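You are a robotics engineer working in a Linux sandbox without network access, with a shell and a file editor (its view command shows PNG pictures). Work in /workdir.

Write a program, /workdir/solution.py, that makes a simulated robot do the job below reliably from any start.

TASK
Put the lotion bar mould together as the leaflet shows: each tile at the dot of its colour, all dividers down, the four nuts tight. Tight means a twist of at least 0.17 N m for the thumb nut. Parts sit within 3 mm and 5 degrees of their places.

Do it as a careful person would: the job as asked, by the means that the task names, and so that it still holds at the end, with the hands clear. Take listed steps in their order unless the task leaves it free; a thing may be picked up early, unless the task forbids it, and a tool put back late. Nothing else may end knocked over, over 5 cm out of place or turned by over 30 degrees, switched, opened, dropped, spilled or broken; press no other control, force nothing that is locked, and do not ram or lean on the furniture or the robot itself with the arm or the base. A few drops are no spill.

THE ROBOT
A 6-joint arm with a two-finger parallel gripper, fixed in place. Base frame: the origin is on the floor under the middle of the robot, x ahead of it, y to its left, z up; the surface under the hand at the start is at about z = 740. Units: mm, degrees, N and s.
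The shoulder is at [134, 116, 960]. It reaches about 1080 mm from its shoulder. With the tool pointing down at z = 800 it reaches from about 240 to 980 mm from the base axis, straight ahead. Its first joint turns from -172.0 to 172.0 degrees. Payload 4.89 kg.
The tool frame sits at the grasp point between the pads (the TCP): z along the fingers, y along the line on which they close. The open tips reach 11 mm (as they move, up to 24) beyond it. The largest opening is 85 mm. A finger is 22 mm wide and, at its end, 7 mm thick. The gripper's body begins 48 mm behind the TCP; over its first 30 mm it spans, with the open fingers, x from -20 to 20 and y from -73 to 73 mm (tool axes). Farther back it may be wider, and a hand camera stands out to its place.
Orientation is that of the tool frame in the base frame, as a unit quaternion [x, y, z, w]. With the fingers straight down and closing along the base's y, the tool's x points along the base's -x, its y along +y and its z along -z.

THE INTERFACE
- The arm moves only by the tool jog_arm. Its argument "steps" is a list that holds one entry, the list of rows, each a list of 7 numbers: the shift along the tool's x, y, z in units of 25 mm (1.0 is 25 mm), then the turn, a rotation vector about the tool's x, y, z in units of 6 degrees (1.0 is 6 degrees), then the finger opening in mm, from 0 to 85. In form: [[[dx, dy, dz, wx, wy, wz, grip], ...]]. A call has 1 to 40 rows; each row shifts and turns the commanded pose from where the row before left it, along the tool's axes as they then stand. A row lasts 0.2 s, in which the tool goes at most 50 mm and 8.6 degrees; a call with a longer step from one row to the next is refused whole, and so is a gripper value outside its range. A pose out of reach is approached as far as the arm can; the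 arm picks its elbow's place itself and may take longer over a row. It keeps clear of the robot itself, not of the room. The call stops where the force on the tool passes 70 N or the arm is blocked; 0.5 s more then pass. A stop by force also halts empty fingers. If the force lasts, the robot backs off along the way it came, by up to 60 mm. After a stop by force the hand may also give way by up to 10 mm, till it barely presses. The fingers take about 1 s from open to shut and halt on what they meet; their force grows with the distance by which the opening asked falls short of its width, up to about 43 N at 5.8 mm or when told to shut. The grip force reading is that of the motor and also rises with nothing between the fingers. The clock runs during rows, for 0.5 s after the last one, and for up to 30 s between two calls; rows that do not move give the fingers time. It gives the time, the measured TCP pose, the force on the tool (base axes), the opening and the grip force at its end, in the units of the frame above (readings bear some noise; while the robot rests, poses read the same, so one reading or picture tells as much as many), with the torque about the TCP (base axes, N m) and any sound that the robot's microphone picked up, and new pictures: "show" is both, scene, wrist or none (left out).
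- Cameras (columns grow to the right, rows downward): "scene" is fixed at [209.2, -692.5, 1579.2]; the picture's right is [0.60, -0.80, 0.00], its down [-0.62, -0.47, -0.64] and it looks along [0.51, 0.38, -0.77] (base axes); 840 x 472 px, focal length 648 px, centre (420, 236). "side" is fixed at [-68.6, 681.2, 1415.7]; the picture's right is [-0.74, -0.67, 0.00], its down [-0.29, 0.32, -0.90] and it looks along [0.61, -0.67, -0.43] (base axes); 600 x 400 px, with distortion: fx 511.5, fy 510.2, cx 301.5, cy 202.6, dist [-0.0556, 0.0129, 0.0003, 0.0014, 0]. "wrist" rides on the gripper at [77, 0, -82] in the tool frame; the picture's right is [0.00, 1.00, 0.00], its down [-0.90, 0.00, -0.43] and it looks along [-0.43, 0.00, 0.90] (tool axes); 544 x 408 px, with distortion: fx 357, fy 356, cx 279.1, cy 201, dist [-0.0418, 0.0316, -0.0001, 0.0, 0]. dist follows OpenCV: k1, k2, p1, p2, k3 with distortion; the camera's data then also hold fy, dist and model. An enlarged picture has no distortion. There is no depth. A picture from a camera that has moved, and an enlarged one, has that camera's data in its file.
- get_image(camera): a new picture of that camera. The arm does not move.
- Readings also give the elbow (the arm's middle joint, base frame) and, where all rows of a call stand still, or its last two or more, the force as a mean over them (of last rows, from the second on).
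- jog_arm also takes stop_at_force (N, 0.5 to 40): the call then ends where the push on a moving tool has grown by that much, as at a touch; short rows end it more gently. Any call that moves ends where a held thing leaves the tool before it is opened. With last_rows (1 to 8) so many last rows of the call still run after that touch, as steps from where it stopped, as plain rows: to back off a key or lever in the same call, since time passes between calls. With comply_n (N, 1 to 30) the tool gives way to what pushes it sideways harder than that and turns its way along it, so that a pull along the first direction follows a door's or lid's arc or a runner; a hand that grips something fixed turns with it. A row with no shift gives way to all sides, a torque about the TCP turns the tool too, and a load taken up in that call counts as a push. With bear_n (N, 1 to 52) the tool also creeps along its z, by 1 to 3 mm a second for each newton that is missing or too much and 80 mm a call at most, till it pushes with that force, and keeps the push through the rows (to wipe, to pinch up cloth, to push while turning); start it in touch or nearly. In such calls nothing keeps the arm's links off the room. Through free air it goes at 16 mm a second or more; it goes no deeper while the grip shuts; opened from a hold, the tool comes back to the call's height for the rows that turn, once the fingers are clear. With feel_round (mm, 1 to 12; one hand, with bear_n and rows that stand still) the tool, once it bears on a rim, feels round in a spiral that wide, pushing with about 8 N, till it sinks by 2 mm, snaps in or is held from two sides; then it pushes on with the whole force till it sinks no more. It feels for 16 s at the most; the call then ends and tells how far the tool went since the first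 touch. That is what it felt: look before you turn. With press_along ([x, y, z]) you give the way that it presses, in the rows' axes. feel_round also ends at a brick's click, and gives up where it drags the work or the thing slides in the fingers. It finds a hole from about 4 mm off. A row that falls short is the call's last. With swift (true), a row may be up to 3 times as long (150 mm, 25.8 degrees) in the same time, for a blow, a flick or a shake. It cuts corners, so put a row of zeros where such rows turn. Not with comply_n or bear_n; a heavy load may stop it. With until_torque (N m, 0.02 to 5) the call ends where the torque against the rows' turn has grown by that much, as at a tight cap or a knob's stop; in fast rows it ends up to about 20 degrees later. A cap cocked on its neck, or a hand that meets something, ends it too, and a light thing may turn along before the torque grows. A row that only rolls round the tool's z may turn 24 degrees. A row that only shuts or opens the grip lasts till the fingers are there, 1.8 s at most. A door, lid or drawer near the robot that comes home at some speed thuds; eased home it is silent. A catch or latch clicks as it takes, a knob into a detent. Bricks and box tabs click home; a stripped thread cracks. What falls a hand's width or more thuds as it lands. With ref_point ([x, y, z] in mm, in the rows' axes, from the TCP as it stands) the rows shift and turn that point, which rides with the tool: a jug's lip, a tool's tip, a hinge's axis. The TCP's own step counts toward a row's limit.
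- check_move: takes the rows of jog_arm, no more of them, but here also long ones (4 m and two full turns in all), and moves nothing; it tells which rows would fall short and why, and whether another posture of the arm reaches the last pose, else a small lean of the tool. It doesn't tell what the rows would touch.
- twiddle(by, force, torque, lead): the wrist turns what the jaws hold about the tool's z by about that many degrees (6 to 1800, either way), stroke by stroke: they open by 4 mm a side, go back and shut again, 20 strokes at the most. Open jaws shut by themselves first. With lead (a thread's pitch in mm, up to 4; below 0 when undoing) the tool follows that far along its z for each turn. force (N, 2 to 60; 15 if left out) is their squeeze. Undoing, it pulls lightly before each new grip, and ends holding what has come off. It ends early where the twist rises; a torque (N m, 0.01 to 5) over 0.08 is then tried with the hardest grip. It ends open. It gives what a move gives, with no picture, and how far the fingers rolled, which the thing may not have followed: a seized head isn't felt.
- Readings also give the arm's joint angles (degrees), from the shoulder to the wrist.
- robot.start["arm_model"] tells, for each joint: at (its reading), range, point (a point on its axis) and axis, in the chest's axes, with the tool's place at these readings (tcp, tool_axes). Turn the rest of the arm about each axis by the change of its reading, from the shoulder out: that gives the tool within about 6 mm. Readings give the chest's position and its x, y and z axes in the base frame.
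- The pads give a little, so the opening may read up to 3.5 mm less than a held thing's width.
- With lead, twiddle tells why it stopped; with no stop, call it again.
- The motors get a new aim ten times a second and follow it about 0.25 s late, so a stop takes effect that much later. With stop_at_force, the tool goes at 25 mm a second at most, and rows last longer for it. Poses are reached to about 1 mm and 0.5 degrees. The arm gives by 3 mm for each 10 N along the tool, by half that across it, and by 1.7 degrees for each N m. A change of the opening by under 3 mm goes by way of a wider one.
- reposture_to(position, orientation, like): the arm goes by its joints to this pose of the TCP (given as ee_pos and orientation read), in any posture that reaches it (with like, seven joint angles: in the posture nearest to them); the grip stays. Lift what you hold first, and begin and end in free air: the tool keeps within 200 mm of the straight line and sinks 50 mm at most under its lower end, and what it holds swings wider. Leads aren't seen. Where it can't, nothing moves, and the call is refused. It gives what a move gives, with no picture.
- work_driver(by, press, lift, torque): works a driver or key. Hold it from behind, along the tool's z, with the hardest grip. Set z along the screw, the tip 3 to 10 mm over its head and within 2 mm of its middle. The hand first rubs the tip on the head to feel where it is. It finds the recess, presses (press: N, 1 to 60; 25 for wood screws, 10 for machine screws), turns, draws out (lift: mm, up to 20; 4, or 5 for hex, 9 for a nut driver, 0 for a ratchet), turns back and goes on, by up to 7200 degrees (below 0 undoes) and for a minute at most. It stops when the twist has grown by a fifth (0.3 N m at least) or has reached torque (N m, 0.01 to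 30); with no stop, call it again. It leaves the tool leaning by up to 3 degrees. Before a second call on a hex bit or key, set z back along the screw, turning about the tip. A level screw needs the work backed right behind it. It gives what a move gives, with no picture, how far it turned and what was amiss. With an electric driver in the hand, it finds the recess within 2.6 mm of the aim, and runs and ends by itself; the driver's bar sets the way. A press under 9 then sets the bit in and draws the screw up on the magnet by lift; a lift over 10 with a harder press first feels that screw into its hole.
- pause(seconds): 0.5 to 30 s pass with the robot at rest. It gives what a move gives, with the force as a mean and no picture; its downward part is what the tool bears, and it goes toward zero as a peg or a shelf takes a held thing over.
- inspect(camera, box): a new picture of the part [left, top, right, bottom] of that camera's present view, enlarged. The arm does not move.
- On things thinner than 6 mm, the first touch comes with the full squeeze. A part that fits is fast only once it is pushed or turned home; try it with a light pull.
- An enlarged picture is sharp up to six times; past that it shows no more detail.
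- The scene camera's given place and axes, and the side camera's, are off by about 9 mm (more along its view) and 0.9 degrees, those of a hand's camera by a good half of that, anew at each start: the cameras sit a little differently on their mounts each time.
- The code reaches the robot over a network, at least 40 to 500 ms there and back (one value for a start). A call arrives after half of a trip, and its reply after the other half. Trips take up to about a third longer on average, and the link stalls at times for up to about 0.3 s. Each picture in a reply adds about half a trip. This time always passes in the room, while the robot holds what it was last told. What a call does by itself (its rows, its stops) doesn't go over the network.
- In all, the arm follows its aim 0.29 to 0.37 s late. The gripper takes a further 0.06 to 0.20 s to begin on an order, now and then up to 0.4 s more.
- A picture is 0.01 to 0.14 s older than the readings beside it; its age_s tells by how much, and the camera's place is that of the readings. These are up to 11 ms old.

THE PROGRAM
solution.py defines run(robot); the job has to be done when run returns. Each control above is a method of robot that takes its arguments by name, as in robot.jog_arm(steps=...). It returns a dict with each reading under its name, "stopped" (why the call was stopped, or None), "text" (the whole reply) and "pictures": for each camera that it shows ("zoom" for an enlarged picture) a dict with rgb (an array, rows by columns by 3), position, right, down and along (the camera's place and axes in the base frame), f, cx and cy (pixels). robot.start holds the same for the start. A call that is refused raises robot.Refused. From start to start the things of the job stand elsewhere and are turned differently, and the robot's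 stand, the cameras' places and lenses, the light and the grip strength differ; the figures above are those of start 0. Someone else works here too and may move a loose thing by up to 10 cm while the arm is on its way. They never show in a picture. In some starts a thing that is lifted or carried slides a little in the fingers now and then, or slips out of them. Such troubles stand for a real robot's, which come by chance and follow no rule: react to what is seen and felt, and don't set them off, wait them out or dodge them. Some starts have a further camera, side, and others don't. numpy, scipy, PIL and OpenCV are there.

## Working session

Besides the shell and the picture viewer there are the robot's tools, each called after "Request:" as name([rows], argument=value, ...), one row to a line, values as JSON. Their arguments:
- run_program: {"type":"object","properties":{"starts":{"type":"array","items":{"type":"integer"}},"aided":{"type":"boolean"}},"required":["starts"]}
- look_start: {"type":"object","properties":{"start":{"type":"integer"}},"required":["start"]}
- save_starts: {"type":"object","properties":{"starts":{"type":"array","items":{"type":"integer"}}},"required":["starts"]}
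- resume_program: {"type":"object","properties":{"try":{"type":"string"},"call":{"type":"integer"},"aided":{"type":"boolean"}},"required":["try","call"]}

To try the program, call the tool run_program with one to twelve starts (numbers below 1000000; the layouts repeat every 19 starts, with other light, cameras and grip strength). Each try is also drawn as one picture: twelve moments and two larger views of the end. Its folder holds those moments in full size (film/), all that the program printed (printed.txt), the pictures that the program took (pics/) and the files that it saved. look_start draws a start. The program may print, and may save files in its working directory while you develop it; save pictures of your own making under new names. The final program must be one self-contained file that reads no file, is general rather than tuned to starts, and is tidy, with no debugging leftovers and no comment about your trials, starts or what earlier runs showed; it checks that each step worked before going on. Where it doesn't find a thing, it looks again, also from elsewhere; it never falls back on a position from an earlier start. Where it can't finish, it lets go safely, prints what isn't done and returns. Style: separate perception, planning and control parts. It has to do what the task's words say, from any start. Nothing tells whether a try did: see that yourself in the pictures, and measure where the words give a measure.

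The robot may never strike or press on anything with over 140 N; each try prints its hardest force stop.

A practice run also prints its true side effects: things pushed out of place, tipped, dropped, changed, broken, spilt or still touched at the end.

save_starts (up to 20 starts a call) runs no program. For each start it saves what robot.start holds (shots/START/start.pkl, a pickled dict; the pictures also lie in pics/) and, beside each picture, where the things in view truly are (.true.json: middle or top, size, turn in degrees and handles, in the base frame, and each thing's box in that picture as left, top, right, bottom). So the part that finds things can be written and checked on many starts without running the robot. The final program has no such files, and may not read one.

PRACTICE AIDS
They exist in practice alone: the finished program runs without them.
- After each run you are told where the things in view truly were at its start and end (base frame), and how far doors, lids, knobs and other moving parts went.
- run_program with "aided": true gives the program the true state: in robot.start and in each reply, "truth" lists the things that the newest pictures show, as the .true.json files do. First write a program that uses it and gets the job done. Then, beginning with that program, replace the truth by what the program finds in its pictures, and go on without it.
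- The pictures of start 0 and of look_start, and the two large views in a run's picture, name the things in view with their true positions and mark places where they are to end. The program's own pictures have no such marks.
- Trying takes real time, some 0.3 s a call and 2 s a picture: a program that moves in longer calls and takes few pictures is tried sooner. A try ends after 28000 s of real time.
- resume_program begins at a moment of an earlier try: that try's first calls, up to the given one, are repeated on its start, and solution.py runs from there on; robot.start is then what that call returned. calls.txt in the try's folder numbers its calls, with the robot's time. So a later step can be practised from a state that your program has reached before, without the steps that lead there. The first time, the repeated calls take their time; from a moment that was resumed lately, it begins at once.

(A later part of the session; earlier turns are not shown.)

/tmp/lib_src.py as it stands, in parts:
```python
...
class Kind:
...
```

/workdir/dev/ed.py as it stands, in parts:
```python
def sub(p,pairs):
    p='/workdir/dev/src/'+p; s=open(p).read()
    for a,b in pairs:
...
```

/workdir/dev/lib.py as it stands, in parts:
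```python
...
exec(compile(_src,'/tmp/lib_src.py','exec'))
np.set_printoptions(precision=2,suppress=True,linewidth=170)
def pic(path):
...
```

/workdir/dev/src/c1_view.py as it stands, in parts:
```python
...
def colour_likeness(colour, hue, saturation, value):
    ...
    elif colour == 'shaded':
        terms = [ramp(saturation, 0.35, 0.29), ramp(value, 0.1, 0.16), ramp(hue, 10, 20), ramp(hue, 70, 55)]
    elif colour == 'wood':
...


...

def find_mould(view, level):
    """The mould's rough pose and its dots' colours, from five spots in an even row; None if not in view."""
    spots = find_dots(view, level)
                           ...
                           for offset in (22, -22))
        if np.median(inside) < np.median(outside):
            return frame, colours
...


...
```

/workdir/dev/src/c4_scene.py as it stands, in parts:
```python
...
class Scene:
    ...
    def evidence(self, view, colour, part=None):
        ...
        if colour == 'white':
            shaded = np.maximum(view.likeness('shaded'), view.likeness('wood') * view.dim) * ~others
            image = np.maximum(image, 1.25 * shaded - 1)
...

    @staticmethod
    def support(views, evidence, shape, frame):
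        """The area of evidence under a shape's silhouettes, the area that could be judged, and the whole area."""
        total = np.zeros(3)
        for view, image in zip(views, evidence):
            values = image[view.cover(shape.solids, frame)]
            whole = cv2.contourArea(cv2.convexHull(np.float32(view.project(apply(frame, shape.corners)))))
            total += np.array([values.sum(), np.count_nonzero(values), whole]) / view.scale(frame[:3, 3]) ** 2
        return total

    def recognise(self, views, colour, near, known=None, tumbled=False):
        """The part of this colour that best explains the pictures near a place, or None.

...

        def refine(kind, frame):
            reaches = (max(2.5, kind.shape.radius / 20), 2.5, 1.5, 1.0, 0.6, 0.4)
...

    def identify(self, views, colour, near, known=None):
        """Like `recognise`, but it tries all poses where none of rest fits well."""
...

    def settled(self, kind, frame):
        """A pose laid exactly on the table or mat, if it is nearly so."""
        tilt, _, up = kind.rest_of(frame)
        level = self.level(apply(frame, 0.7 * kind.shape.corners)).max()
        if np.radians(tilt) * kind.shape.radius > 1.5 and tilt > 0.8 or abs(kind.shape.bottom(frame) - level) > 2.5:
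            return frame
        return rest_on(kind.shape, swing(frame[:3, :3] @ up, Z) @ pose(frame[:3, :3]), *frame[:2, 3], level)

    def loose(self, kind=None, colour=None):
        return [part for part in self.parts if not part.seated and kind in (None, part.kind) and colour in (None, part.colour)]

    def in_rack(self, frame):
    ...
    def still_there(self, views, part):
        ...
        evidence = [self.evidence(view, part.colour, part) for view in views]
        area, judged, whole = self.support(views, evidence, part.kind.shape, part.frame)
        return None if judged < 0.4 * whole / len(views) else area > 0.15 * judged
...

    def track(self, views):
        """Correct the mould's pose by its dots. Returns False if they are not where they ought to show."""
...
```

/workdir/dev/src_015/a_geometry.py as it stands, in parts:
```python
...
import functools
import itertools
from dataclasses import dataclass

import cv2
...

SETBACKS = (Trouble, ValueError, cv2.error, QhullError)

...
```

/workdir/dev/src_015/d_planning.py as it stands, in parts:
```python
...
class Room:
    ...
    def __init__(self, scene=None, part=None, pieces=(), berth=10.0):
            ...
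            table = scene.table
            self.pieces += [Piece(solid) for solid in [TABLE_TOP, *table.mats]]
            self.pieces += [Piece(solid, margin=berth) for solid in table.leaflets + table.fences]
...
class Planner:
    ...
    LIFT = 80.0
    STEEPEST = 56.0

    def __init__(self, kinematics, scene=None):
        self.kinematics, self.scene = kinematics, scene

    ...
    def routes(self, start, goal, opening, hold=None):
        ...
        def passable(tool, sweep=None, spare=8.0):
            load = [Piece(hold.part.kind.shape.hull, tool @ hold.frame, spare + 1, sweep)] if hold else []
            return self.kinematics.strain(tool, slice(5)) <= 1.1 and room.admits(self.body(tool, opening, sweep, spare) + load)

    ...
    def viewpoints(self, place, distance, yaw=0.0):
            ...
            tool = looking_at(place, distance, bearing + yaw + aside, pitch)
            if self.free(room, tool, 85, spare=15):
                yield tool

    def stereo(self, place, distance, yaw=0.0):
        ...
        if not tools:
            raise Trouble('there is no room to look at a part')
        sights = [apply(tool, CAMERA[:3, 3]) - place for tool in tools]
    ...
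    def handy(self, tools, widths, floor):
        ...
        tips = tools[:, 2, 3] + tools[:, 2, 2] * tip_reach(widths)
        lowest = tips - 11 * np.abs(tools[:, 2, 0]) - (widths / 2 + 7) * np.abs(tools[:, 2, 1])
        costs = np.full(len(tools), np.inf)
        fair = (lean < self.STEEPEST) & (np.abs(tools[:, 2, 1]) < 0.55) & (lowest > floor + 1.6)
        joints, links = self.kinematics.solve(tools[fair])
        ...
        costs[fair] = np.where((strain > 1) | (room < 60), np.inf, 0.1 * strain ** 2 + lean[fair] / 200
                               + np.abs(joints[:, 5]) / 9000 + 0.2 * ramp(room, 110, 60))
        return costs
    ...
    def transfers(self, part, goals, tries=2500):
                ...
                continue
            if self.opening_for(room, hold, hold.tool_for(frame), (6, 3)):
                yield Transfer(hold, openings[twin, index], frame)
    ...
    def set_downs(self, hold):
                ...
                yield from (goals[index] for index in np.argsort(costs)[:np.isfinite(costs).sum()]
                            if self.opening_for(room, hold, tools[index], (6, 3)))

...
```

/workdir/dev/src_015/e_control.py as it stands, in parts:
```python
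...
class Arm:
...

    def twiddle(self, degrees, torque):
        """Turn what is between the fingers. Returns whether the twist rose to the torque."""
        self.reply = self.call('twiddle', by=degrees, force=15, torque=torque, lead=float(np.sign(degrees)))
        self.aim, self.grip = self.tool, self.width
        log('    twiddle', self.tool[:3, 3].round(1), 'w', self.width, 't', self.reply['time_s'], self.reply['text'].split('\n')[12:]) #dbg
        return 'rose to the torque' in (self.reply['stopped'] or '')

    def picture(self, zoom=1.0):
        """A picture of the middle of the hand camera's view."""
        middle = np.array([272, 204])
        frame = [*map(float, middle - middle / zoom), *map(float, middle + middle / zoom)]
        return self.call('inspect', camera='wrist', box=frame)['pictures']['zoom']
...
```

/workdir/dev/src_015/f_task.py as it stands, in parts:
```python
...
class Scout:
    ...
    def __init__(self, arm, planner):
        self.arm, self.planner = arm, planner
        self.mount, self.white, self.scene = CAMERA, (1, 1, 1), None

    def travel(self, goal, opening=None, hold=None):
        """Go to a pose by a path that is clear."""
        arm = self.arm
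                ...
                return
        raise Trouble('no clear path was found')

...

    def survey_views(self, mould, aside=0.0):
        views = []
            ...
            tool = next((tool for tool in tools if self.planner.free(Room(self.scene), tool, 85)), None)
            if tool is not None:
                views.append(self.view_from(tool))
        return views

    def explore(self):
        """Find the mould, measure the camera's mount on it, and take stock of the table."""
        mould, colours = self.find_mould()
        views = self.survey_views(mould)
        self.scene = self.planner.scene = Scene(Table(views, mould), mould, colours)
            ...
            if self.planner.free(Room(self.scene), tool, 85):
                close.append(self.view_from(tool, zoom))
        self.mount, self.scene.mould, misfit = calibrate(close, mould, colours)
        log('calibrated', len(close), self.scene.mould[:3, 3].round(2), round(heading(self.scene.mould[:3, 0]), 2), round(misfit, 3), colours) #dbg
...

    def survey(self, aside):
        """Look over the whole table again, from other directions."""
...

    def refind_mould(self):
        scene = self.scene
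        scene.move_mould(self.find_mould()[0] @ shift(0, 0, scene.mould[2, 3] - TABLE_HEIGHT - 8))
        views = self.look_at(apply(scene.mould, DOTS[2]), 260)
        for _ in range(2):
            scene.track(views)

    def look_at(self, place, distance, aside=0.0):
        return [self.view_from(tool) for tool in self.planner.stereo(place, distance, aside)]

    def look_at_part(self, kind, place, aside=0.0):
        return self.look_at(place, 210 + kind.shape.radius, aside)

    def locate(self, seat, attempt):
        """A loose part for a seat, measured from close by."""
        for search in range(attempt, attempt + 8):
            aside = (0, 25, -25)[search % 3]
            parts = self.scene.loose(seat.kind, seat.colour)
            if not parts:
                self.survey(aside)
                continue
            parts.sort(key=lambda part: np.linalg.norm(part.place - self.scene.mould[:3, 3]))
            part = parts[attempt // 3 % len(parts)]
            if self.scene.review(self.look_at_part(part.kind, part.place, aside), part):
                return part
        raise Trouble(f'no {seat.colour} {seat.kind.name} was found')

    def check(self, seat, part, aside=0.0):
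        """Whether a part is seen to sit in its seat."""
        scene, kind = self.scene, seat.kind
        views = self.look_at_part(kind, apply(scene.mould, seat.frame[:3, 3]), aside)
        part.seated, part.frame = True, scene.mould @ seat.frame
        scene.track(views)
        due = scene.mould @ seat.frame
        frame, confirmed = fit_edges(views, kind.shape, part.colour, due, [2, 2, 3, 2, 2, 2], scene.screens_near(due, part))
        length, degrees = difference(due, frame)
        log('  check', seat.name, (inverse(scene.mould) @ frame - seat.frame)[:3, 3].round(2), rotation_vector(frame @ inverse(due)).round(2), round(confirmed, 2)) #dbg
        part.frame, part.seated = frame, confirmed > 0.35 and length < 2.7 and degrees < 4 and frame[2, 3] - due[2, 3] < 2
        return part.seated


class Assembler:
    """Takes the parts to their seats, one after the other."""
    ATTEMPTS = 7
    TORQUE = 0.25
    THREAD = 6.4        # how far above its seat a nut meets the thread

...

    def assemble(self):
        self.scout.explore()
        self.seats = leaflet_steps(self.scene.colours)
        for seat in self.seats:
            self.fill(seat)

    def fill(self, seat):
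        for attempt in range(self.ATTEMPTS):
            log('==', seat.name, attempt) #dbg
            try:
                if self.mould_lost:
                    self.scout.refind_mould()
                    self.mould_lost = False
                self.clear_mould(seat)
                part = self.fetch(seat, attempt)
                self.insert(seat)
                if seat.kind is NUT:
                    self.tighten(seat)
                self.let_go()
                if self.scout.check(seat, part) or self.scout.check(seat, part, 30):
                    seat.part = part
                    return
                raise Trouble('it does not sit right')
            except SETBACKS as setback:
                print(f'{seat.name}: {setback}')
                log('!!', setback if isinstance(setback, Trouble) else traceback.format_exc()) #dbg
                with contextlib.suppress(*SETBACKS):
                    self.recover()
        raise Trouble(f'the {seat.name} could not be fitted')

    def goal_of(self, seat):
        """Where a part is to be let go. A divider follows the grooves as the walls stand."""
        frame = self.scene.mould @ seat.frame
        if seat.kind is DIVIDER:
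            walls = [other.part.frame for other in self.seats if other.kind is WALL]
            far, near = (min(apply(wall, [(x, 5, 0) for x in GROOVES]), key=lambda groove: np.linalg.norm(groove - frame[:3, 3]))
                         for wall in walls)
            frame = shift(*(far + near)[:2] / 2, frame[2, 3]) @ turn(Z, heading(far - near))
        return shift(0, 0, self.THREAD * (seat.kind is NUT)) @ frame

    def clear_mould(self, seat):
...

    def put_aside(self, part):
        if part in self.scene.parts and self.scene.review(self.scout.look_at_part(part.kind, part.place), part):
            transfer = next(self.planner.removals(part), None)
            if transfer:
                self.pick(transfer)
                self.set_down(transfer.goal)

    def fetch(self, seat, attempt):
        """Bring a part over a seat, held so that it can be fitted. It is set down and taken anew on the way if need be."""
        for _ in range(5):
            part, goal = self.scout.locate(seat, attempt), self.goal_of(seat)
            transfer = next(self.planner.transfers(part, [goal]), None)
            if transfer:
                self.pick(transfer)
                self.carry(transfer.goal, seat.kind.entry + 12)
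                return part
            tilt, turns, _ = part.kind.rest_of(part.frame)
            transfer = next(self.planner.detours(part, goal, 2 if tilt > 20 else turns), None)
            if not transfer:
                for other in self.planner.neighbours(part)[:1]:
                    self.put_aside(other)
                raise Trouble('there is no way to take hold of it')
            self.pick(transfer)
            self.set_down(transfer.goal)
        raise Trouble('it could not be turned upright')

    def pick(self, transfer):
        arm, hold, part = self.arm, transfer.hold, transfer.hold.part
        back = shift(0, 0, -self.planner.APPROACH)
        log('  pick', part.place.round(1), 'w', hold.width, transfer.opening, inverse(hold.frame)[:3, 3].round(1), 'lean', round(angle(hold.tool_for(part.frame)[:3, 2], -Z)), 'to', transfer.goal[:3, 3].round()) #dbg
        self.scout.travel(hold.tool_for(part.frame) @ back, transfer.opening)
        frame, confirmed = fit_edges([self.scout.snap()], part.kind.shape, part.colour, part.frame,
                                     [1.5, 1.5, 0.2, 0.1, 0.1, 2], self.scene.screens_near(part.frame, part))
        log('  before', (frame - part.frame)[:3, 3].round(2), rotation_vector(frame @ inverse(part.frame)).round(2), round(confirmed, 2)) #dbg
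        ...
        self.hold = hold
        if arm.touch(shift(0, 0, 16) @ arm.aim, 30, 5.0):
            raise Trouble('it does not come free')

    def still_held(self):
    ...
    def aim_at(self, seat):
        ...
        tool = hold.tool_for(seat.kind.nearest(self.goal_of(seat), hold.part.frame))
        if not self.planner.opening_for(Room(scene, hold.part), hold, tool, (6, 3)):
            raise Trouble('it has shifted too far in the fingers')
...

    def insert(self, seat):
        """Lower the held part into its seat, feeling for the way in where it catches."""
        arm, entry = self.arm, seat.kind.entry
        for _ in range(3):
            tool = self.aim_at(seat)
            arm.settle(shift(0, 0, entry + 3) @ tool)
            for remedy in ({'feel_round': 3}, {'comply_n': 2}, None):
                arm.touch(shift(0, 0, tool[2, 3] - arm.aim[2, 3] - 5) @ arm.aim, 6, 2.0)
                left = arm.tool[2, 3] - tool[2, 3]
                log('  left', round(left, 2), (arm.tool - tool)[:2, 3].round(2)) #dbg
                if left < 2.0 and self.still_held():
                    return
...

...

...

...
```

View /tmp/m1.png

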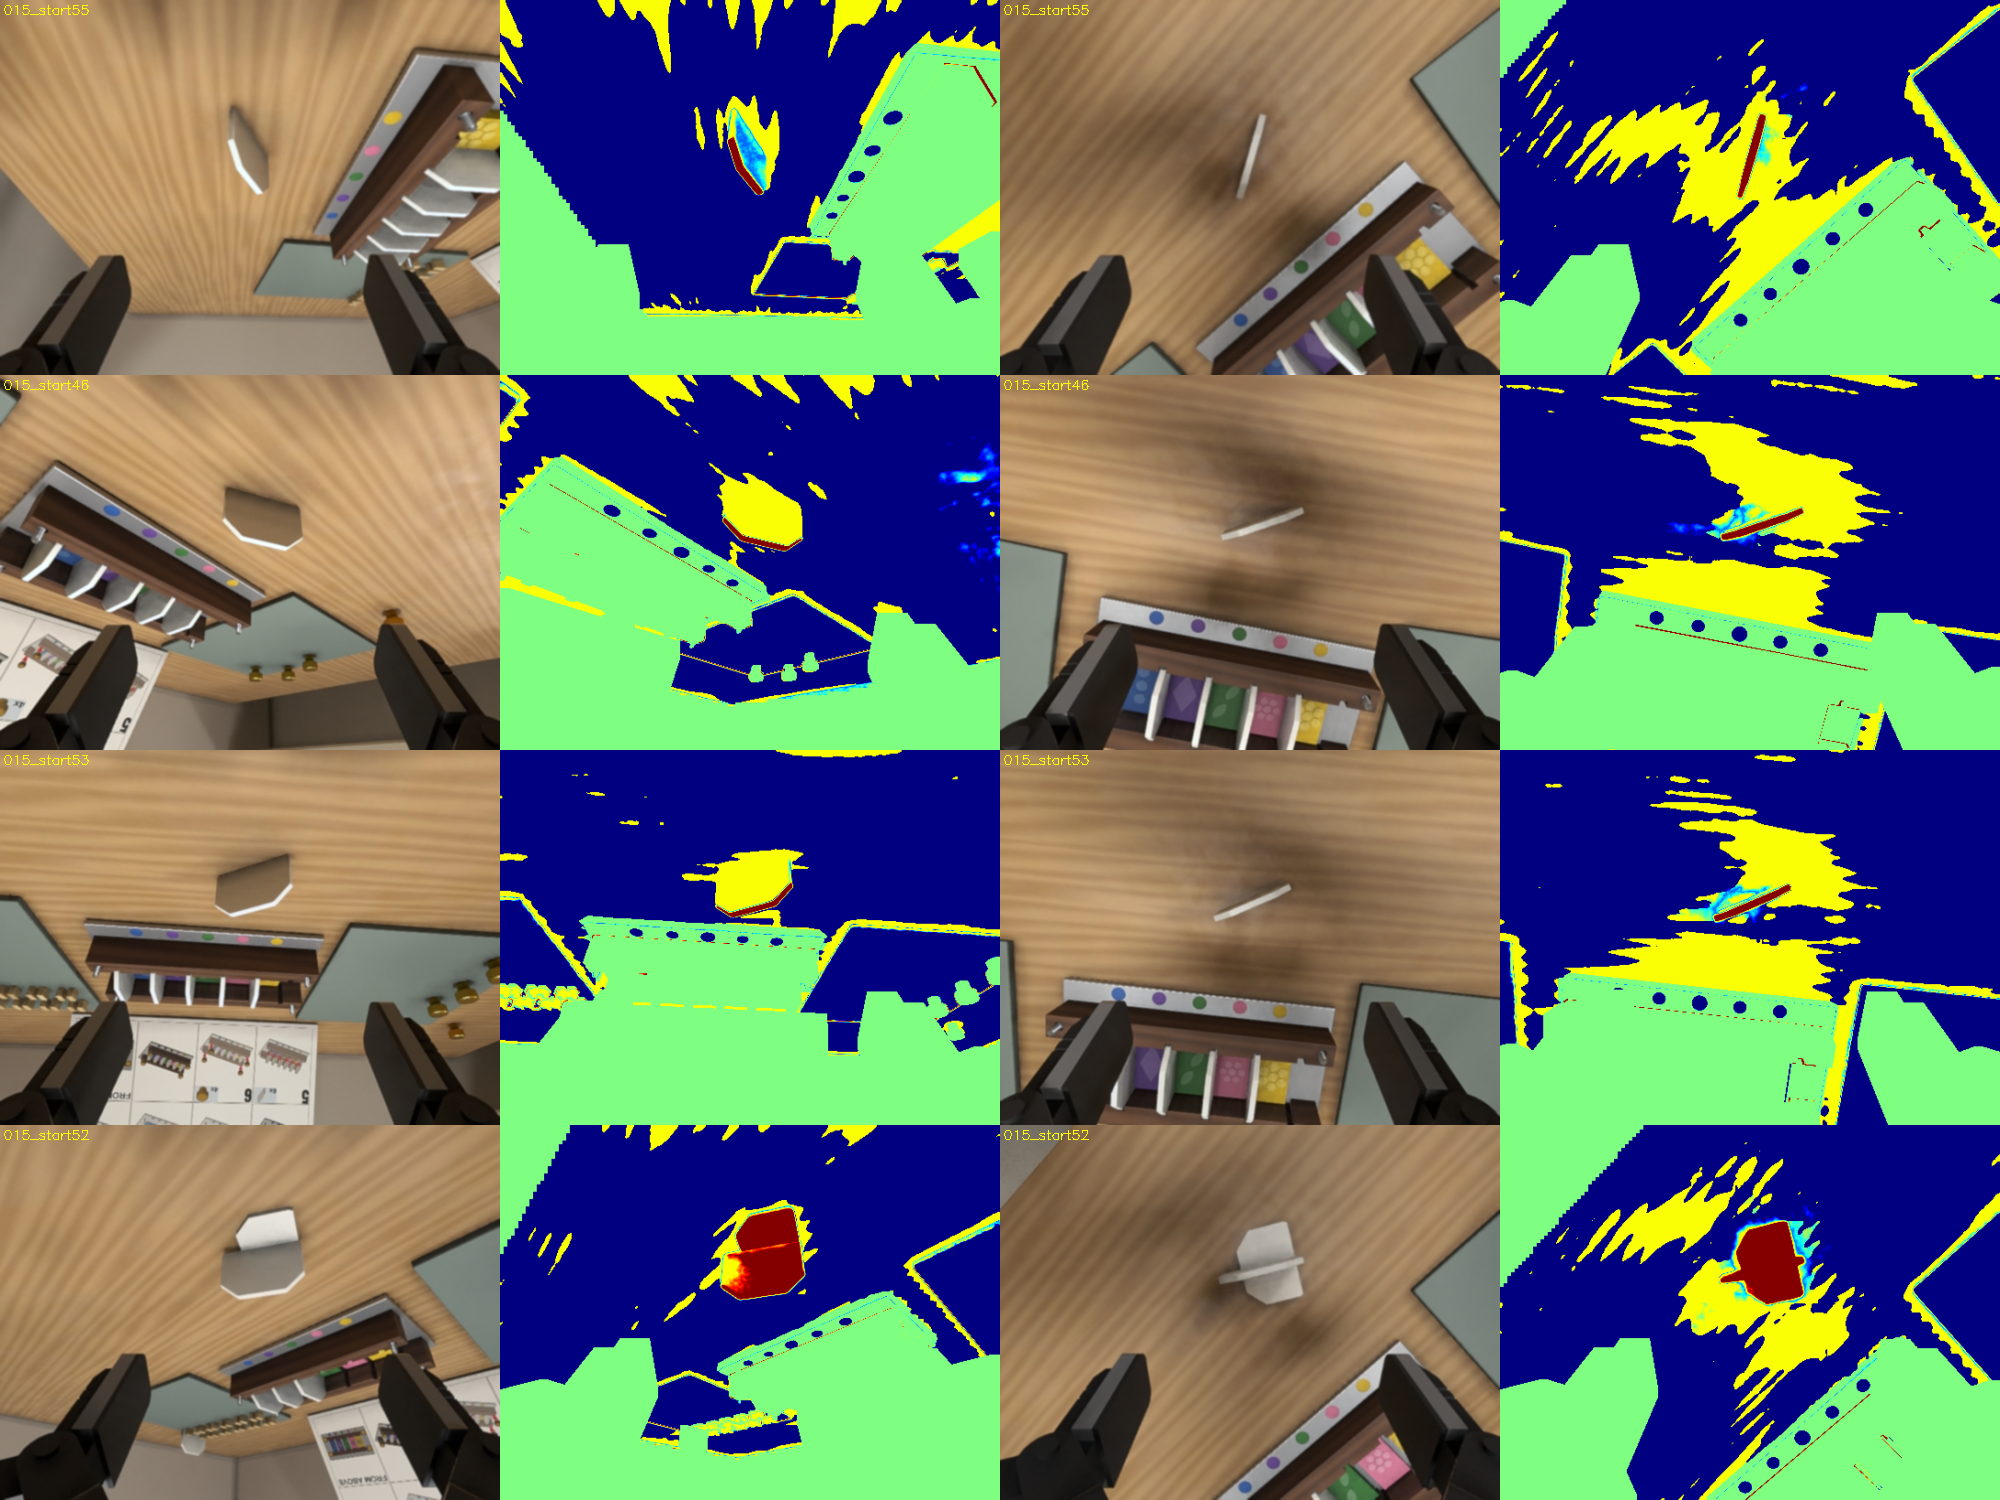

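```bash
cd /workdir/dev; cat > /tmp/e1.py <<'EOF'
import sys; sys.path.insert(0,'/workdir/dev')
from ed import sub
sub('c1_view.py',[
("terms = [ramp(saturation, 0.35, 0.29), ramp(value, 0.1, 0.16), ramp(hue, 10, 20), ramp(hue, 70, 55)]",
 "terms = [ramp(saturation, 0.38, 0.3), ramp(value, 0.1, 0.16), ramp(hue, 10, 20), ramp(hue, 70, 55)]"),
])
sub('c4_scene.py',[
("shaded = np.maximum(view.likeness('shaded'), view.likeness('wood') * view.dim) * ~others",
 "shaded = (view.likeness('shaded') + view.likeness('wood') * view.dim).clip(0, 1) * ~others"),
(("        def refine(kind, frame):","    def identify("),'''        def fitted(kind, frame, slack, reaches=(2.5, 1.5, 1.0, 0.6, 0.4)):
            racked = [(RACK, frame, 0.5)] if kind is DIVIDER and self.in_rack(frame) else []
            frame, confirmed = fit_edges(views, kind.shape, colour, frame, slack, screens + racked, reaches)
            area, agreeing, judged, _ = self.support(views, evidence, kind.shape, frame)
            sureness = confirmed * np.clip(area / most, 0, 1) * np.clip(0.3 + agreeing / max(judged, 1), 0, 1)
            log('     ', kind.name, frame[:3, 3].round(1), np.round([*kind.rest_of(frame)[:2], confirmed, area / most, agreeing / max(judged, 1)], 2)) if VERBOSE else 0 #dbg
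            return Part(kind, colour, frame, sureness=sureness * 0.9 ** bool(kind.rest_of(frame)[1] and kind is not TILE))

        def refine(kind, frame):
            fit = fitted(kind, frame, [8, 8, 4, tilt, tilt, 8], (max(2.5, kind.shape.radius / 20), 2.5, 1.5, 1.0, 0.6, 0.4))
            return fitted(kind, fit.frame, [4, 4, 5, 10, 10, 3]) if kind is TILE and not tumbled else fit

        found = [refine(kind, frame) for score, kind, frame in guesses if score > 0.6 * most]
        best = surest(found + ([refine(known.kind, known.frame)] if known else []))
        if tumbled:
            best = surest([refine(best.kind, best.frame @ turn(Z, flip) @ shift(slide, 0, 0))
                           for flip in (0, 180) for slide in (0, -7, 7, -14, 14)] + [best])
        level = self.settled(best.kind, best.frame)
        if level is not None:
            best = surest([best, fitted(best.kind, level, [2, 2, 0.5, 0.1, 0.1, 2], (1.5, 1.0, 0.6, 0.4))])
            best.frame = self.settled(best.kind, best.frame)
        best.frame = face_up(views, best.frame) if best.kind is TILE else best.frame
        return best

'''),
(("    def settled(","    def loose("),'''    def settled(self, kind, frame):
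        """A pose laid exactly on the table or mat, if it is nearly so; else None."""
        tilt, _, up = kind.rest_of(frame)
        level = self.level(apply(frame, 0.7 * kind.shape.corners)).max()
        depths = kind.shape.corners @ up
        heights = apply(frame, kind.shape.corners[depths < depths.min() + 0.3])[:, 2] - level
        if tilt > 6 or tilt > 0.8 and np.ptp(heights) > 2.5 or abs(heights.min()) > 2.5:
            return None
        return rest_on(kind.shape, swing(frame[:3, :3] @ up, Z) @ pose(frame[:3, :3]), *frame[:2, 3], level)

'''),
(("    def support(","    def recognise("),'''    def support(views, evidence, shape, frame):
        """Areas under a shape's silhouettes: the evidence, its sign's balance, what could be judged, and the whole."""
        total = np.zeros(4)
        for view, image in zip(views, evidence):
            values = image[view.cover(shape.solids, frame)]
            whole = cv2.contourArea(cv2.convexHull(np.float32(view.project(apply(frame, shape.corners)))))
            areas = values.sum(), (2 * values).clip(-1, 1).sum(), np.count_nonzero(values), whole
            total += np.array(areas) / view.scale(frame[:3, 3]) ** 2
        return total

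'''),
("""        area, judged, whole = self.support(views, evidence, part.kind.shape, part.frame)""","""        area, _, judged, whole = self.support(views, evidence, part.kind.shape, part.frame)"""),
])
EOF
python3 /tmp/e1.py; echo "VERBOSE = False" >> dbg.py; sed -i "s/^np.set_printoptions(precision=2,suppress=True,linewidth=170)/np.set_printoptions(precision=2,suppress=True,linewidth=170,legacy='1.25'); VERBOSE=bool(os.environ.get('V'))/" lib.py
export OMP_NUM_THREADS=1; V=1 python3 t_cases.py stand55 stand46 | cut -c1-150 | awk 'NR<16 || /review|==/'; python3 t_cases.py
```

```text
== stand55 [ 474. -156.  760.] True 1.2s
          divider [ 473.8 -160.7  763.5] [0.51 0.   0.83 0.96 0.69]
          divider [ 473.8 -160.6  763.5] [0.55 0.   0.84 0.96 0.69]
          divider [ 480.2 -170.9  741.9] [0.07 1.   0.18 1.3  0.44]
          divider [ 479.9 -168.2  741. ] [0.39 1.   0.17 1.28 0.44]
          divider [ 474.  -161.1  763.7] [0.21 2.   0.65 0.84 0.6 ]
          divider [ 470.6 -151.4  762.7] [0.82 2.   0.34 0.75 0.63]
          divider [ 473.8 -160.7  763.5] [0.5  0.   0.83 0.96 0.69]
          divider [ 473.8 -160.8  763.3] [0.   0.   0.84 0.96 0.69]
      review True white [ 472.9 -159.5  763.2] ('divider', array([ 473.8, -160.8,  763.2]), array([0., 0.])) 0.8
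== stand46 [ 425. -102.  760.] True 5.2s
          divider [422.1 -97.4 763.8] [2.62 0.   0.7  1.15 0.61]
          divider [422.1 -97.4 763.8] [2.61 0.   0.7  1.15 0.61]
          divider [401.1 -78.  844.8] [ 0.57  1.    0.24 -0.99 -0.07]
          divider [401.5 -75.9 844.1] [ 1.1   1.    0.26 -1.17 -0.11]
      review True white [ 424.8 -103.   772.4] ('divider', array([422.1, -97.4, 763.2]), array([0., 0.])) 0.63
== wall46 [742. 171. 760.] True 7.5s
      review False yellow [694.9 234.2 761.7] ('nut', array([696.4, 234.9, 761.7]), array([0., 0.])) 0.7
      tumbled 0.48 0.85
      review True brown [742.5 169.6 769.2] ('wall', array([756. , 170.4, 765.5]), array([4.1, 0. ])) 0.85
== stand55 [ 474. -156.  760.] True 1.2s
      review True white [ 472.9 -159.5  763.2] ('divider', array([ 473.8, -160.8,  763.2]), array([0., 0.])) 0.8
== stand46 [ 425. -102.  760.] True 5.4s
      tumbled 0.63 0.65
      review True white [ 424.8 -103.   772.4] ('divider', array([422.1, -97.4, 763.2]), array([0., 0.])) 0.63
== stand53 [ 476. -157.  760.] True 5.8s
      tumbled 0.62 0.62
      review True white [ 475.9 -159.8  780.2] ('divider', array([ 476.1, -160.2,  763.2]), array([0., 0.])) 0.62
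== flat52 [ 486. -175.  760.] False 5.0s
      tumbled 0.62 0.62
      review True white [ 483.4 -169.5  767.5] ('divider', array([ 487.6, -162.3,  742.4]), array([0., 1.])) 0.62
    found white [ 497. -183.  765.] ('divider', array([ 486., -172.,  763.]), 0.48)
== stack52 [ 492. -165.  760.] True 2.3s
      review True white [ 487.6 -162.2  742.4] ('divider', array([ 487.6, -162.3,  742.4]), array([0., 1.])) 0.74
    found white [ 442. -251.  765.] ('divider', array([ 443., -250.,  763.]), 0.85)
== leaf41 [890. -47. 760.] False 6.4s
      tumbled 0.12 0.19
      review True white [883.3 -46.4 768.8] ('divider', array([882.7, -35.4, 766.8]), array([36.6,  1. ])) 0.19
```

```bash
cd /workdir/dev; grep -h 'track none' ../runs/015_*/log.txt | sort | uniq -c; cat > /tmp/e1.py <<'EOF'
import sys; sys.path.insert(0,'/workdir/dev')
from ed import sub
sub('a_geometry.py',[("import itertools\n","import itertools\nimport re\n"),
("""SETBACKS = (""",'''class NoWay(Trouble):
    """No pose or path was found for a step; nothing has been touched."""


SETBACKS = (''')])
sub('c1_view.py',[
('''def find_mould(view, level):
    """The mould's rough pose and its dots' colours, from five spots in an even row; None if not in view."""''',
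'''def find_mould(view, level, known=None):
    """The mould's rough pose and its dots' colours, from five spots in an even row; None if not in view.

    Which way round it lies is told by the `known` order of the colours, or else by the grey of the bare plate.
    """'''),
("        if np.median(inside) < np.median(outside):","        if colours == known if known else np.median(inside) < np.median(outside):"),
])
sub('d_planning.py',[
("self.pieces += [Piece(solid) for solid in [TABLE_TOP, *table.mats]]","self.pieces += [Piece(solid, margin=-1.0) for solid in [TABLE_TOP, *table.mats]]"),
("""    STEEPEST = 56.0
""","""    STEEPEST = 56.0
    SAG = 12.0          # how far a part may slide down between the fingers on its way
    RELEASE = (3.0,)    # how far each finger opens to let go
"""),
("""            load = [Piece(hold.part.kind.shape.hull, tool @ hold.frame, spare + 1, sweep)] if hold else []
""","""            load = [Piece(hold.part.kind.shape.hull, shift(0, 0, -sag) @ tool @ hold.frame, spare + 1, sweep)
                    for sag in ((0, self.SAG) if hold else ())]
"""),
("""            if self.free(room, tool, 85, spare=15):
                yield tool""","""            if np.linalg.norm(apply(tool, -250 * Z)[:2]) > 240 and self.free(room, tool, 85, spare=15):
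                yield tool"""),
("raise Trouble('there is no room to look at a part')","raise NoWay('there is no room to look at a part')"),
("""        lowest = tips - 11 * np.abs(tools[:, 2, 0]) - (widths / 2 + 7) * np.abs(tools[:, 2, 1])
""","""        height = tips - 11 * np.abs(tools[:, 2, 0]) - (widths / 2 + 7) * np.abs(tools[:, 2, 1]) - floor
"""),
("(lowest > floor + 1.6)","(height > 0.45)"),
("+ np.abs(joints[:, 5]) / 9000 + 0.2 * ramp(room, 110, 60))","+ np.abs(joints[:, 5]) / 9000 + 0.2 * ramp(room, 110, 60) + 0.4 * (height[fair] < 1.6))"),
("hold.tool_for(frame), (6, 3))","hold.tool_for(frame), self.RELEASE)"),
("tools[index], (6, 3))","tools[index], self.RELEASE)"),
])
sub('e_control.py',[
(("    def twiddle(","    def picture("),'''    def twiddle(self, degrees, torque):
        """Turn what is between the fingers, up to a torque. Returns the twist that ended this, or 0."""
        self.reply = self.call('twiddle', by=degrees, force=15, torque=torque, lead=float(np.sign(degrees)))
        self.aim, self.grip = self.tool, self.width
        log('    twiddle', self.tool[:3, 3].round(1), 'w', self.width, 't', self.reply['time_s'], self.reply['text'].split('\\n')[12:]) #dbg
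        stopped = self.reply['stopped'] or ''
        slipped = re.search(r'at about (\\d+\\.\\d+) N m', stopped)
        return torque if 'rose to the torque' in stopped else float(slipped[1]) if slipped else 0.0

'''),
])
sub('f_task.py',[
("""        self.mount, self.white, self.scene = CAMERA, (1, 1, 1), None
""","""        self.mount, self.white, self.scene = CAMERA, (1, 1, 1), None
        self.visits = []        # the places that were looked at for a part without one being taken from there
        self.asides = itertools.cycle((25, -25, 0))
"""),
("raise Trouble('no clear path was found')","raise NoWay('no clear path was found')"),
(("    def find_mould(","    def survey_views"),'''    def find_mould(self, colours=None):
        """A view of the mould, its rough pose and its dots' colours."""
        for pitch, radius, bearing in itertools.product((10, -5), (560, 440), (-20, 10, -50, 40)):
            with contextlib.suppress(NoWay):
                view = self.view_from(turn(Z, bearing) @ shift(radius, 0, 1130) @ downward(-bearing / 2, pitch))
                found = find_mould(view, TABLE_HEIGHT + 8, colours)
                if found:
                    return view, *found
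        raise Trouble('the mould base was not found')

'''),
("""            if tool is not None:
                views.append(self.view_from(tool))
""","""            with contextlib.suppress(NoWay):
                views += [] if tool is None else [self.view_from(tool)]
"""),
("""        mould, colours = self.find_mould()
""","""        view, mould, colours = self.find_mould()
        self.white = white_of(view, mould)
"""),
("""                close.append(self.view_from(tool, zoom))
""","""                with contextlib.suppress(NoWay):
                    close.append(self.view_from(tool, zoom))
"""),
(("    def survey(self","class Assembler"),'''    def refind_mould(self):
        scene = self.scene
        _, frame, _ = self.find_mould(scene.colours)
        scene.move_mould(frame @ shift(0, 0, scene.mould[2, 3] - frame[2, 3]))
        views = self.look_at(apply(scene.mould, DOTS[2]), 260)
        for _ in range(2):
            scene.track(views)

    def look_at(self, place, distance, aside=0.0):
        """Two views of a place, from different sides."""
        for more, farther in ((0, 0), (30, 40), (-30, 80)):
            with contextlib.suppress(NoWay):
                return [self.view_from(tool) for tool in self.planner.stereo(place, distance + farther, aside + more)]
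        raise NoWay('there is no room to look at a part')

    def look_at_mould(self, offset, distance, aside=0.0):
        """Two views of a place in the mould's frame. The mould is sought anew if it has been moved."""
        views = self.look_at(apply(self.scene.mould, offset), distance, aside)
        if self.scene.track(views):
            return views
        self.refind_mould()
        return self.look_at(apply(self.scene.mould, offset), distance, aside)

    def doubts(self, part):
        """How often a part's place has been visited in vain."""
        return sum(np.linalg.norm(part.place - place) < 25 for place in self.visits)

    def trust(self, part):
        self.visits = [place for place in self.visits if np.linalg.norm(part.place - place) >= 25]

    def examine(self, part):
        """Measure a part from close by. Returns whether it was made out well enough to be taken."""
        doubts = self.doubts(part)
        self.visits.append(part.place)
        try:
            views = self.look_at(part.place, 210 + part.kind.shape.radius, (0, 25, -25, 60, -60)[doubts % 5])
        except NoWay:
            return False
        return self.scene.review(views, part) and part.sureness > 0.55 - 0.08 * doubts

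    def candidates(self, seat, doubts=np.inf):
        """The loose parts for a seat that are doubted no more than so often, the most promising first."""
        place = apply(self.scene.mould, seat.frame[:3, 3])
        return sorted((part for part in self.scene.loose(seat.kind, seat.colour) if self.doubts(part) <= doubts),
                      key=lambda part: np.linalg.norm(part.place - place) + 300 * self.doubts(part))

    def search(self, seat):
        """Look for a missing part over the whole table, then closely at the mould and at what is unexplained."""
        scene, aside = self.scene, next(self.asides)
        scene.puzzles = []
        scene.update(self.survey_views(scene.mould, aside))
        puzzles = sorted((puzzle for puzzle in scene.puzzles if puzzle[1] == seat.colour), key=lambda puzzle: -puzzle[0])
        for place in [scene.mould[:3, 3]] + [place for _, _, place in puzzles[:3]]:
            with contextlib.suppress(NoWay):
                if not self.candidates(seat, 1):
                    scene.update(self.look_at(place, 300, aside), seat.colour)

    def locate(self, seat):
        """A loose part for a seat, measured from close by."""
        for _ in range(2):
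            if not self.candidates(seat, 2):
                self.search(seat)
            for _ in range(3):
                for part in self.candidates(seat)[:1]:
                    if self.examine(part):
                        return part
        raise Trouble(f'no {seat.colour} {seat.kind.name} was found')

    def check(self, seat, part):
        """Whether a part is seen from close by to sit in its seat."""
        for aside in (0, 30):
            part.seated, part.frame = True, self.scene.mould @ seat.frame
            views = self.look_at_mould(seat.frame[:3, 3], 210 + part.kind.shape.radius, aside)
            part.frame, part.seated = self.scene.seating(views, part, seat.frame)
            if part.seated:
                break
        return part.seated

    def audit(self, seats):
        """Look over some filled seats again, and free those whose parts no longer sit in them."""
        views = self.look_at_mould(np.zeros(3), 330)
        for seat in seats:
            if not self.scene.seating(views, seat.part, seat.frame)[1] and not self.check(seat, seat.part):
                seat.part = None


'''),
("""    TORQUE = 0.25
""","""    TORQUE = 0.25       # N m asked for; where the fingers slip sooner, anything well over 0.17 will do
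"""),
(("    def assemble(self)","    def goal_of("),'''    def assemble(self):
        self.scout.explore()
        self.seats = leaflet_steps(self.scene.colours)
        for _, step in itertools.groupby(self.seats, key=lambda seat: seat.kind):
            self.complete(list(step))

    def complete(self, seats):
        """Do one step of the leaflet, and see that all of it still holds before the next one."""
        for _ in range(3):
            for seat in seats:
                if not seat.part:
                    self.persist(f'fitting the {seat.name}', self.fill, seat)
            self.persist('looking the mould over', self.scout.audit, seats)
            if all(seat.part for seat in seats):
                return
        raise Trouble(f'the {seats[0].kind.name}s do not stay in place')

    def persist(self, name, action, subject):
        """Try an action until it works, getting the hand empty and clear after each setback."""
        for attempt in range(self.ATTEMPTS):
            log('==', name, attempt) #dbg
            try:
                if self.mould_lost:
                    self.scout.refind_mould()
                    self.mould_lost = False
                action(subject)
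                return
            except SETBACKS as setback:
                print(f'While {name}: {setback}.')
                log('!!', setback if isinstance(setback, Trouble) else traceback.format_exc()) #dbg
                with contextlib.suppress(*SETBACKS):
                    self.recover()
        raise Trouble(f'{name} failed {self.ATTEMPTS} times')

    def fill(self, seat):
        self.clear_mould(seat)
        part = self.fetch(seat)
        if self.hold:
            self.insert(seat)
        if seat.kind is NUT:
            self.tighten(seat, part)
        self.let_go()
        if not self.scout.check(seat, part):
            raise Trouble('it does not sit right')
        seat.part = part

'''),
(("    def put_aside(","    def pick("),'''    def put_aside(self, part):
        if part in self.scene.parts and self.scout.examine(part):
            transfer = next(self.planner.removals(part), None)
            if transfer:
                self.pick(transfer)
                self.set_down(transfer.goal)

    def fetch(self, seat):
        """Bring a part over a seat, held so that it can be fitted. It is set down and taken anew on the way if need be.

        A nut that is on its stud already is left there.
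        """
        for _ in range(5):
            part = self.scout.locate(seat)
            goal = self.goal_of(seat)
            if part.kind is NUT and np.linalg.norm(part.place[:2] - goal[:2, 3]) < 3 and part.frame[2, 2] > 0.98:
                return part
            transfer = next(self.planner.transfers(part, [goal]), None)
            if transfer:
                self.pick(transfer)
                self.carry(transfer.goal, seat.kind.entry + 18)
                return part
            tilt, turns, _ = part.kind.rest_of(part.frame)
            transfer = next(self.planner.detours(part, goal, 2 if tilt > 20 else turns), None)
            if not transfer:
                for other in self.planner.neighbours(part)[:1]:
                    self.put_aside(other)
                raise Trouble('there is no way to take hold of it')
            self.pick(transfer)
            self.set_down(transfer.goal)
        raise Trouble('it could not be turned upright')

'''),
("""        if arm.touch(shift(0, 0, 16) @ arm.aim, 30, 5.0):
            raise Trouble('it does not come free')
""","""        if arm.touch(shift(0, 0, 16) @ arm.aim, 12, 5.0):
            self.let_go()
            raise Trouble('it does not come free')
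        self.scout.trust(part)
"""),
("hold, tool, (6, 3)):","hold, tool, self.planner.RELEASE):"),
(("    def insert(","    def recover("),'''    def insert(self, seat):
        """Lower the held part into its seat, feeling for the way in where it catches."""
        arm, kind = self.arm, seat.kind

        def within(height):
            if not self.still_held():
                raise Trouble('it slipped out of the fingers')
            log('  left', round(arm.tool[2, 3] - tool[2, 3], 2), (arm.tool - tool)[:2, 3].round(2)) #dbg
            return arm.tool[2, 3] - tool[2, 3] < height

        for _ in range(2):
            tool = self.aim_at(seat)
            above = shift(0, 0, kind.entry + 3) @ tool
            if not arm.touch(above, 6, 3.0):
                arm.settle(above)
            for remedy in ({'feel_round': 3}, {'comply_n': 2}, None):
                arm.touch(shift(0, 0, tool[2, 3] - arm.aim[2, 3] - 5) @ arm.aim, 6, 2.0)
                if within(min(kind.leeway, 8) if remedy else kind.leeway):
                    return
                if remedy:
                    arm.bear(8, 2, **remedy)
                    if within(2):
                        return
            arm.touch(shift(0, 0, tool[2, 3] + kind.entry + 18 - arm.aim[2, 3]) @ arm.aim, 30, 5.0)
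        raise Trouble('it does not go in')

    def tighten(self, seat, nut):
        """Spin a nut down its stud until the twist rises."""
        arm = self.arm
        deepest = apply(self.scene.mould, seat.frame[:3, 3]) + (4 + tip_reach(NUT.grips[0].width)) * Z
        if self.hold and angle(arm.tool[:3, 2], -Z) > 3:
            self.let_go()
        if not self.hold:
            above = shift(*deepest + 35 * Z) @ downward(heading(deepest))
            self.scout.travel(above, 40.0)
            arm.settle(above)
            if arm.touch(shift(0, 0, -32) @ above, 8, 4.0):
                raise Trouble('the fingers met something on the way to it')
        self.hold, nut.frame = None, self.goal_of(seat)
        for enough in (0.2, 0.2, 0.2, 0.2, 0.19, 0.18):
            torque = arm.twiddle(1800, self.TORQUE)
            if torque >= enough:
                return
            if 'nothing' in arm.reply['text']:
                raise Trouble('the nut came off its stud')
            upright = swing(arm.tool[:3, 2], -Z) @ arm.tool
            arm.move([pose(upright[:3, :3], deepest if torque else deepest + 2 * Z)])
        raise Trouble('the nut does not get tight')

    def set_down(self, goal):
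        arm, hold = self.arm, self.hold
        self.carry(goal, 32)
        self.measure_hold()
        tool = hold.tool_for(goal)
        if not arm.touch(shift(0, 0, 12) @ tool, 3, 3.0):
            arm.touch(shift(0, 0, -8) @ tool, 3, 1.0)
        self.let_go()

    def let_go(self):
        """Open the fingers a little and draw them back."""
        arm = self.arm
        if self.hold:
            self.hold.part.frame = arm.tool @ self.hold.frame
        if arm.laden:
            arm.set_grip(min(arm.width + 2 * self.planner.RELEASE[0] + 0.5, 85.0))
        self.hold = None
        arm.touch(arm.aim @ shift(0, 0, -self.planner.APPROACH), 20, 5.0)

'''),
("scene.update(self.scout.look_at(place, 380))","scene.update(self.scout.look_at(place, 380), hold.part.colour)"),
])
sub('c4_scene.py',[
("    def track(self, views):",'''    def seating(self, views, part, seat):
        """A part's pose near a seat, which is given in the mould's frame, and whether it sits in that seat."""
        due = self.mould @ seat
        starts = [due, due @ turn(Z, 180)] if part.kind is WALL else [due]
        fits = [fit_edges(views, part.kind.shape, part.colour, start, [2, 2, 3, 2, 2, 2], self.screens_near(due, part))
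                for start in starts]
        frame, confirmed = max(fits, key=lambda fit: fit[1])
        length, degrees = difference(due, frame)
        log('  check', part.colour, part.kind.name, (inverse(self.mould) @ frame - seat)[:3, 3].round(2), rotation_vector(frame @ inverse(due)).round(2), *[round(fit[1], 2) for fit in fits]) #dbg
        return frame, confirmed > 0.4 and length < 2.7 and degrees < 4 and frame[2, 3] - due[2, 3] < 2

    def track(self, views):'''),
])
EOF
python3 /tmp/e1.py; ./build.sh; export OMP_NUM_THREADS=1; (python3 t_det.py > /tmp/det.txt 2>&1 &) ; sed -i 's/seat.kind.entry+12/seat.kind.entry+18/' t_dry.py; python3 t_dry.py 0 14 2>&1 | cut -c1-200
```

```text
     44   track none 0
1978 ../solution.py
== 0 11s
blue tile True w54.0 o72.0 tip[-0. -0. -2.] lean 0 0 J7 [34. 51.] [(0, 883), (0, 888), (0, 822), (0, 842)] [ 682. -323.  753.] 1.0s
purple tile True w54.0 o72.0 tip[-0. -0. -2.] lean 0 0 J7 [40. 54.] [(0, 870), (0, 884), (0, 822), (0, 842)] [ 682. -286.  753.] 0.3s
green tile True w54.0 o72.0 tip[-0. -0. -2.] lean 0 0 J7 [43. 57.] [(0, 870), (0, 884), (0, 822), (0, 842)] [ 682. -249.  753.] 0.3s
pink tile True w54.0 o72.0 tip[-0. -0. -2.] lean 0 0 J7 [40. 59.] [(0, 883), (0, 888), (0, 822), (0, 842)] [ 682. -212.  753.] 0.3s
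yellow tile True w54.0 o72.0 tip[-0. -0. -2.] lean 0 0 J7 [37. 62.] [(0, 870), (0, 884), (0, 822), (0, 842)] [ 682. -175.  753.] 0.4s
far wall True w20.0 o38.0 tip[-0.  0.  1.] lean 0 0 J7 [ -10. -122.] [(0, 946), (0, 994), (0, 840), (0, 868)] [ 720. -249.  764.] 1.2s
near wall True w20.0 o38.0 tip[-0.  0.  1.] lean 0 0 J7 [-15.  55.] [(0, 946), (0, 994), (0, 840), (0, 868)] [ 644. -249.  764.] 0.4s
divider 1 True w5.0 o23.0 tip[-0.4  0.   1.6] lean 15 15 J7 [-48. -43.] [(0, 888), (0, 901), (0, 845), (0, 874)] [ 682. -341.  771.] 0.9s
divider 2 True w5.0 o23.0 tip[-0.  0.  1.] lean 0 0 J7 [-43. -37.] [(0, 901), (0, 906), (0, 847), (0, 875)] [ 682. -304.  771.] 0.3s
divider 3 True w5.0 o23.0 tip[-0.  0.  1.] lean 0 0 J7 [-39. -35.] [(0, 901), (0, 906), (0, 847), (0, 875)] [ 682. -267.  771.] 0.3s
divider 4 True w5.0 o23.0 tip[-0.  0.  1.] lean 0 0 J7 [-41. -32.] [(0, 901), (0, 906), (0, 847), (0, 875)] [ 682. -230.  771.] 0.3s
divider 5 True w5.0 o23.0 tip[-1.   0.   1.7] lean 30 30 J7 [-51. -33.] [(0, 888), (0, 901), (0, 837), (0, 872)] [ 682. -193.  771.] 0.4s
divider 6 True w5.0 o23.0 tip[-0.4  0.   1.6] lean 15 15 J7 [-49. -29.] [(0, 888), (0, 901), (0, 845), (0, 874)] [ 682. -156.  771.] 0.4s
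nut 1 True w25.0 o43.0 tip[-0.  0.  3.] lean 0 0 J7 [ -0. -43.] [(0, 877), (0, 891), (0, 838), (0, 866)] [ 643. -358.  800.] 1.6s
nut 2 True w25.0 o43.0 tip[-0.  0.  3.] lean 0 0 J7 [ -3. -39.] [(0, 877), (0, 891), (0, 838), (0, 866)] [ 721. -358.  800.] 1.3s
nut 3 True w25.0 o43.0 tip[-0.  0.  3.] lean 0 0 J7 [ -3. -23.] [(0, 877), (0, 891), (0, 838), (0, 855)] [ 721. -140.  800.] 0.6s
nut 4 True w25.0 o43.0 tip[-0.  0.  3.] lean 0 0 J7 [  1. -27.] [(0, 882), (0, 887), (0, 829), (0, 855)] [ 643. -140.  800.] 0.6s
== 14 12s
near wall True w20.0 o38.0 tip[0.1 0.  0.3] lean 15 15 J7 [122.  49.] [(0, 937), (0, 968), (0, 828), (2, 858)] [ 644. -248.  764.] 0.5s
divider 2 True w5.0 o23.0 tip[-0.4  0.   1.6] lean 15 15 J7 [-45. -40.] [(0, 888), (0, 901), (0, 845), (0, 874)] [ 682. -304.  771.] 0.3s
divider 3 True w5.0 o23.0 tip[-0.4  0.   1.6] lean 15 15 J7 [-44. -37.] [(0, 888), (0, 901), (0, 845), (0, 874)] [ 682. -267.  771.] 0.3s
divider 6 True w5.0 o23.0 tip[-1.6 -0.   3.2] lean 30 30 J7 [-46. -29.] [(0, 888), (0, 901), (0, 839), (0, 874)] [ 682. -156.  771.] 0.4s
nut 3 False w25.0 o43.0 tip[-2.7  0.   2.7] lean 45 45 J7 [ 5. 11.] [(0, 869), (0, 883), (0, 802), (0, 843)] [ 482. -168.  752.] 2.6s
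nut 3 True w25.0 o43.0 tip[0.4 0.  0.4] lean 45 45 J7 [26. 43.] [(0, 868), (0, 882), (0, 805), (0, 879)] [ 721. -139.  800.] 1.7s
```

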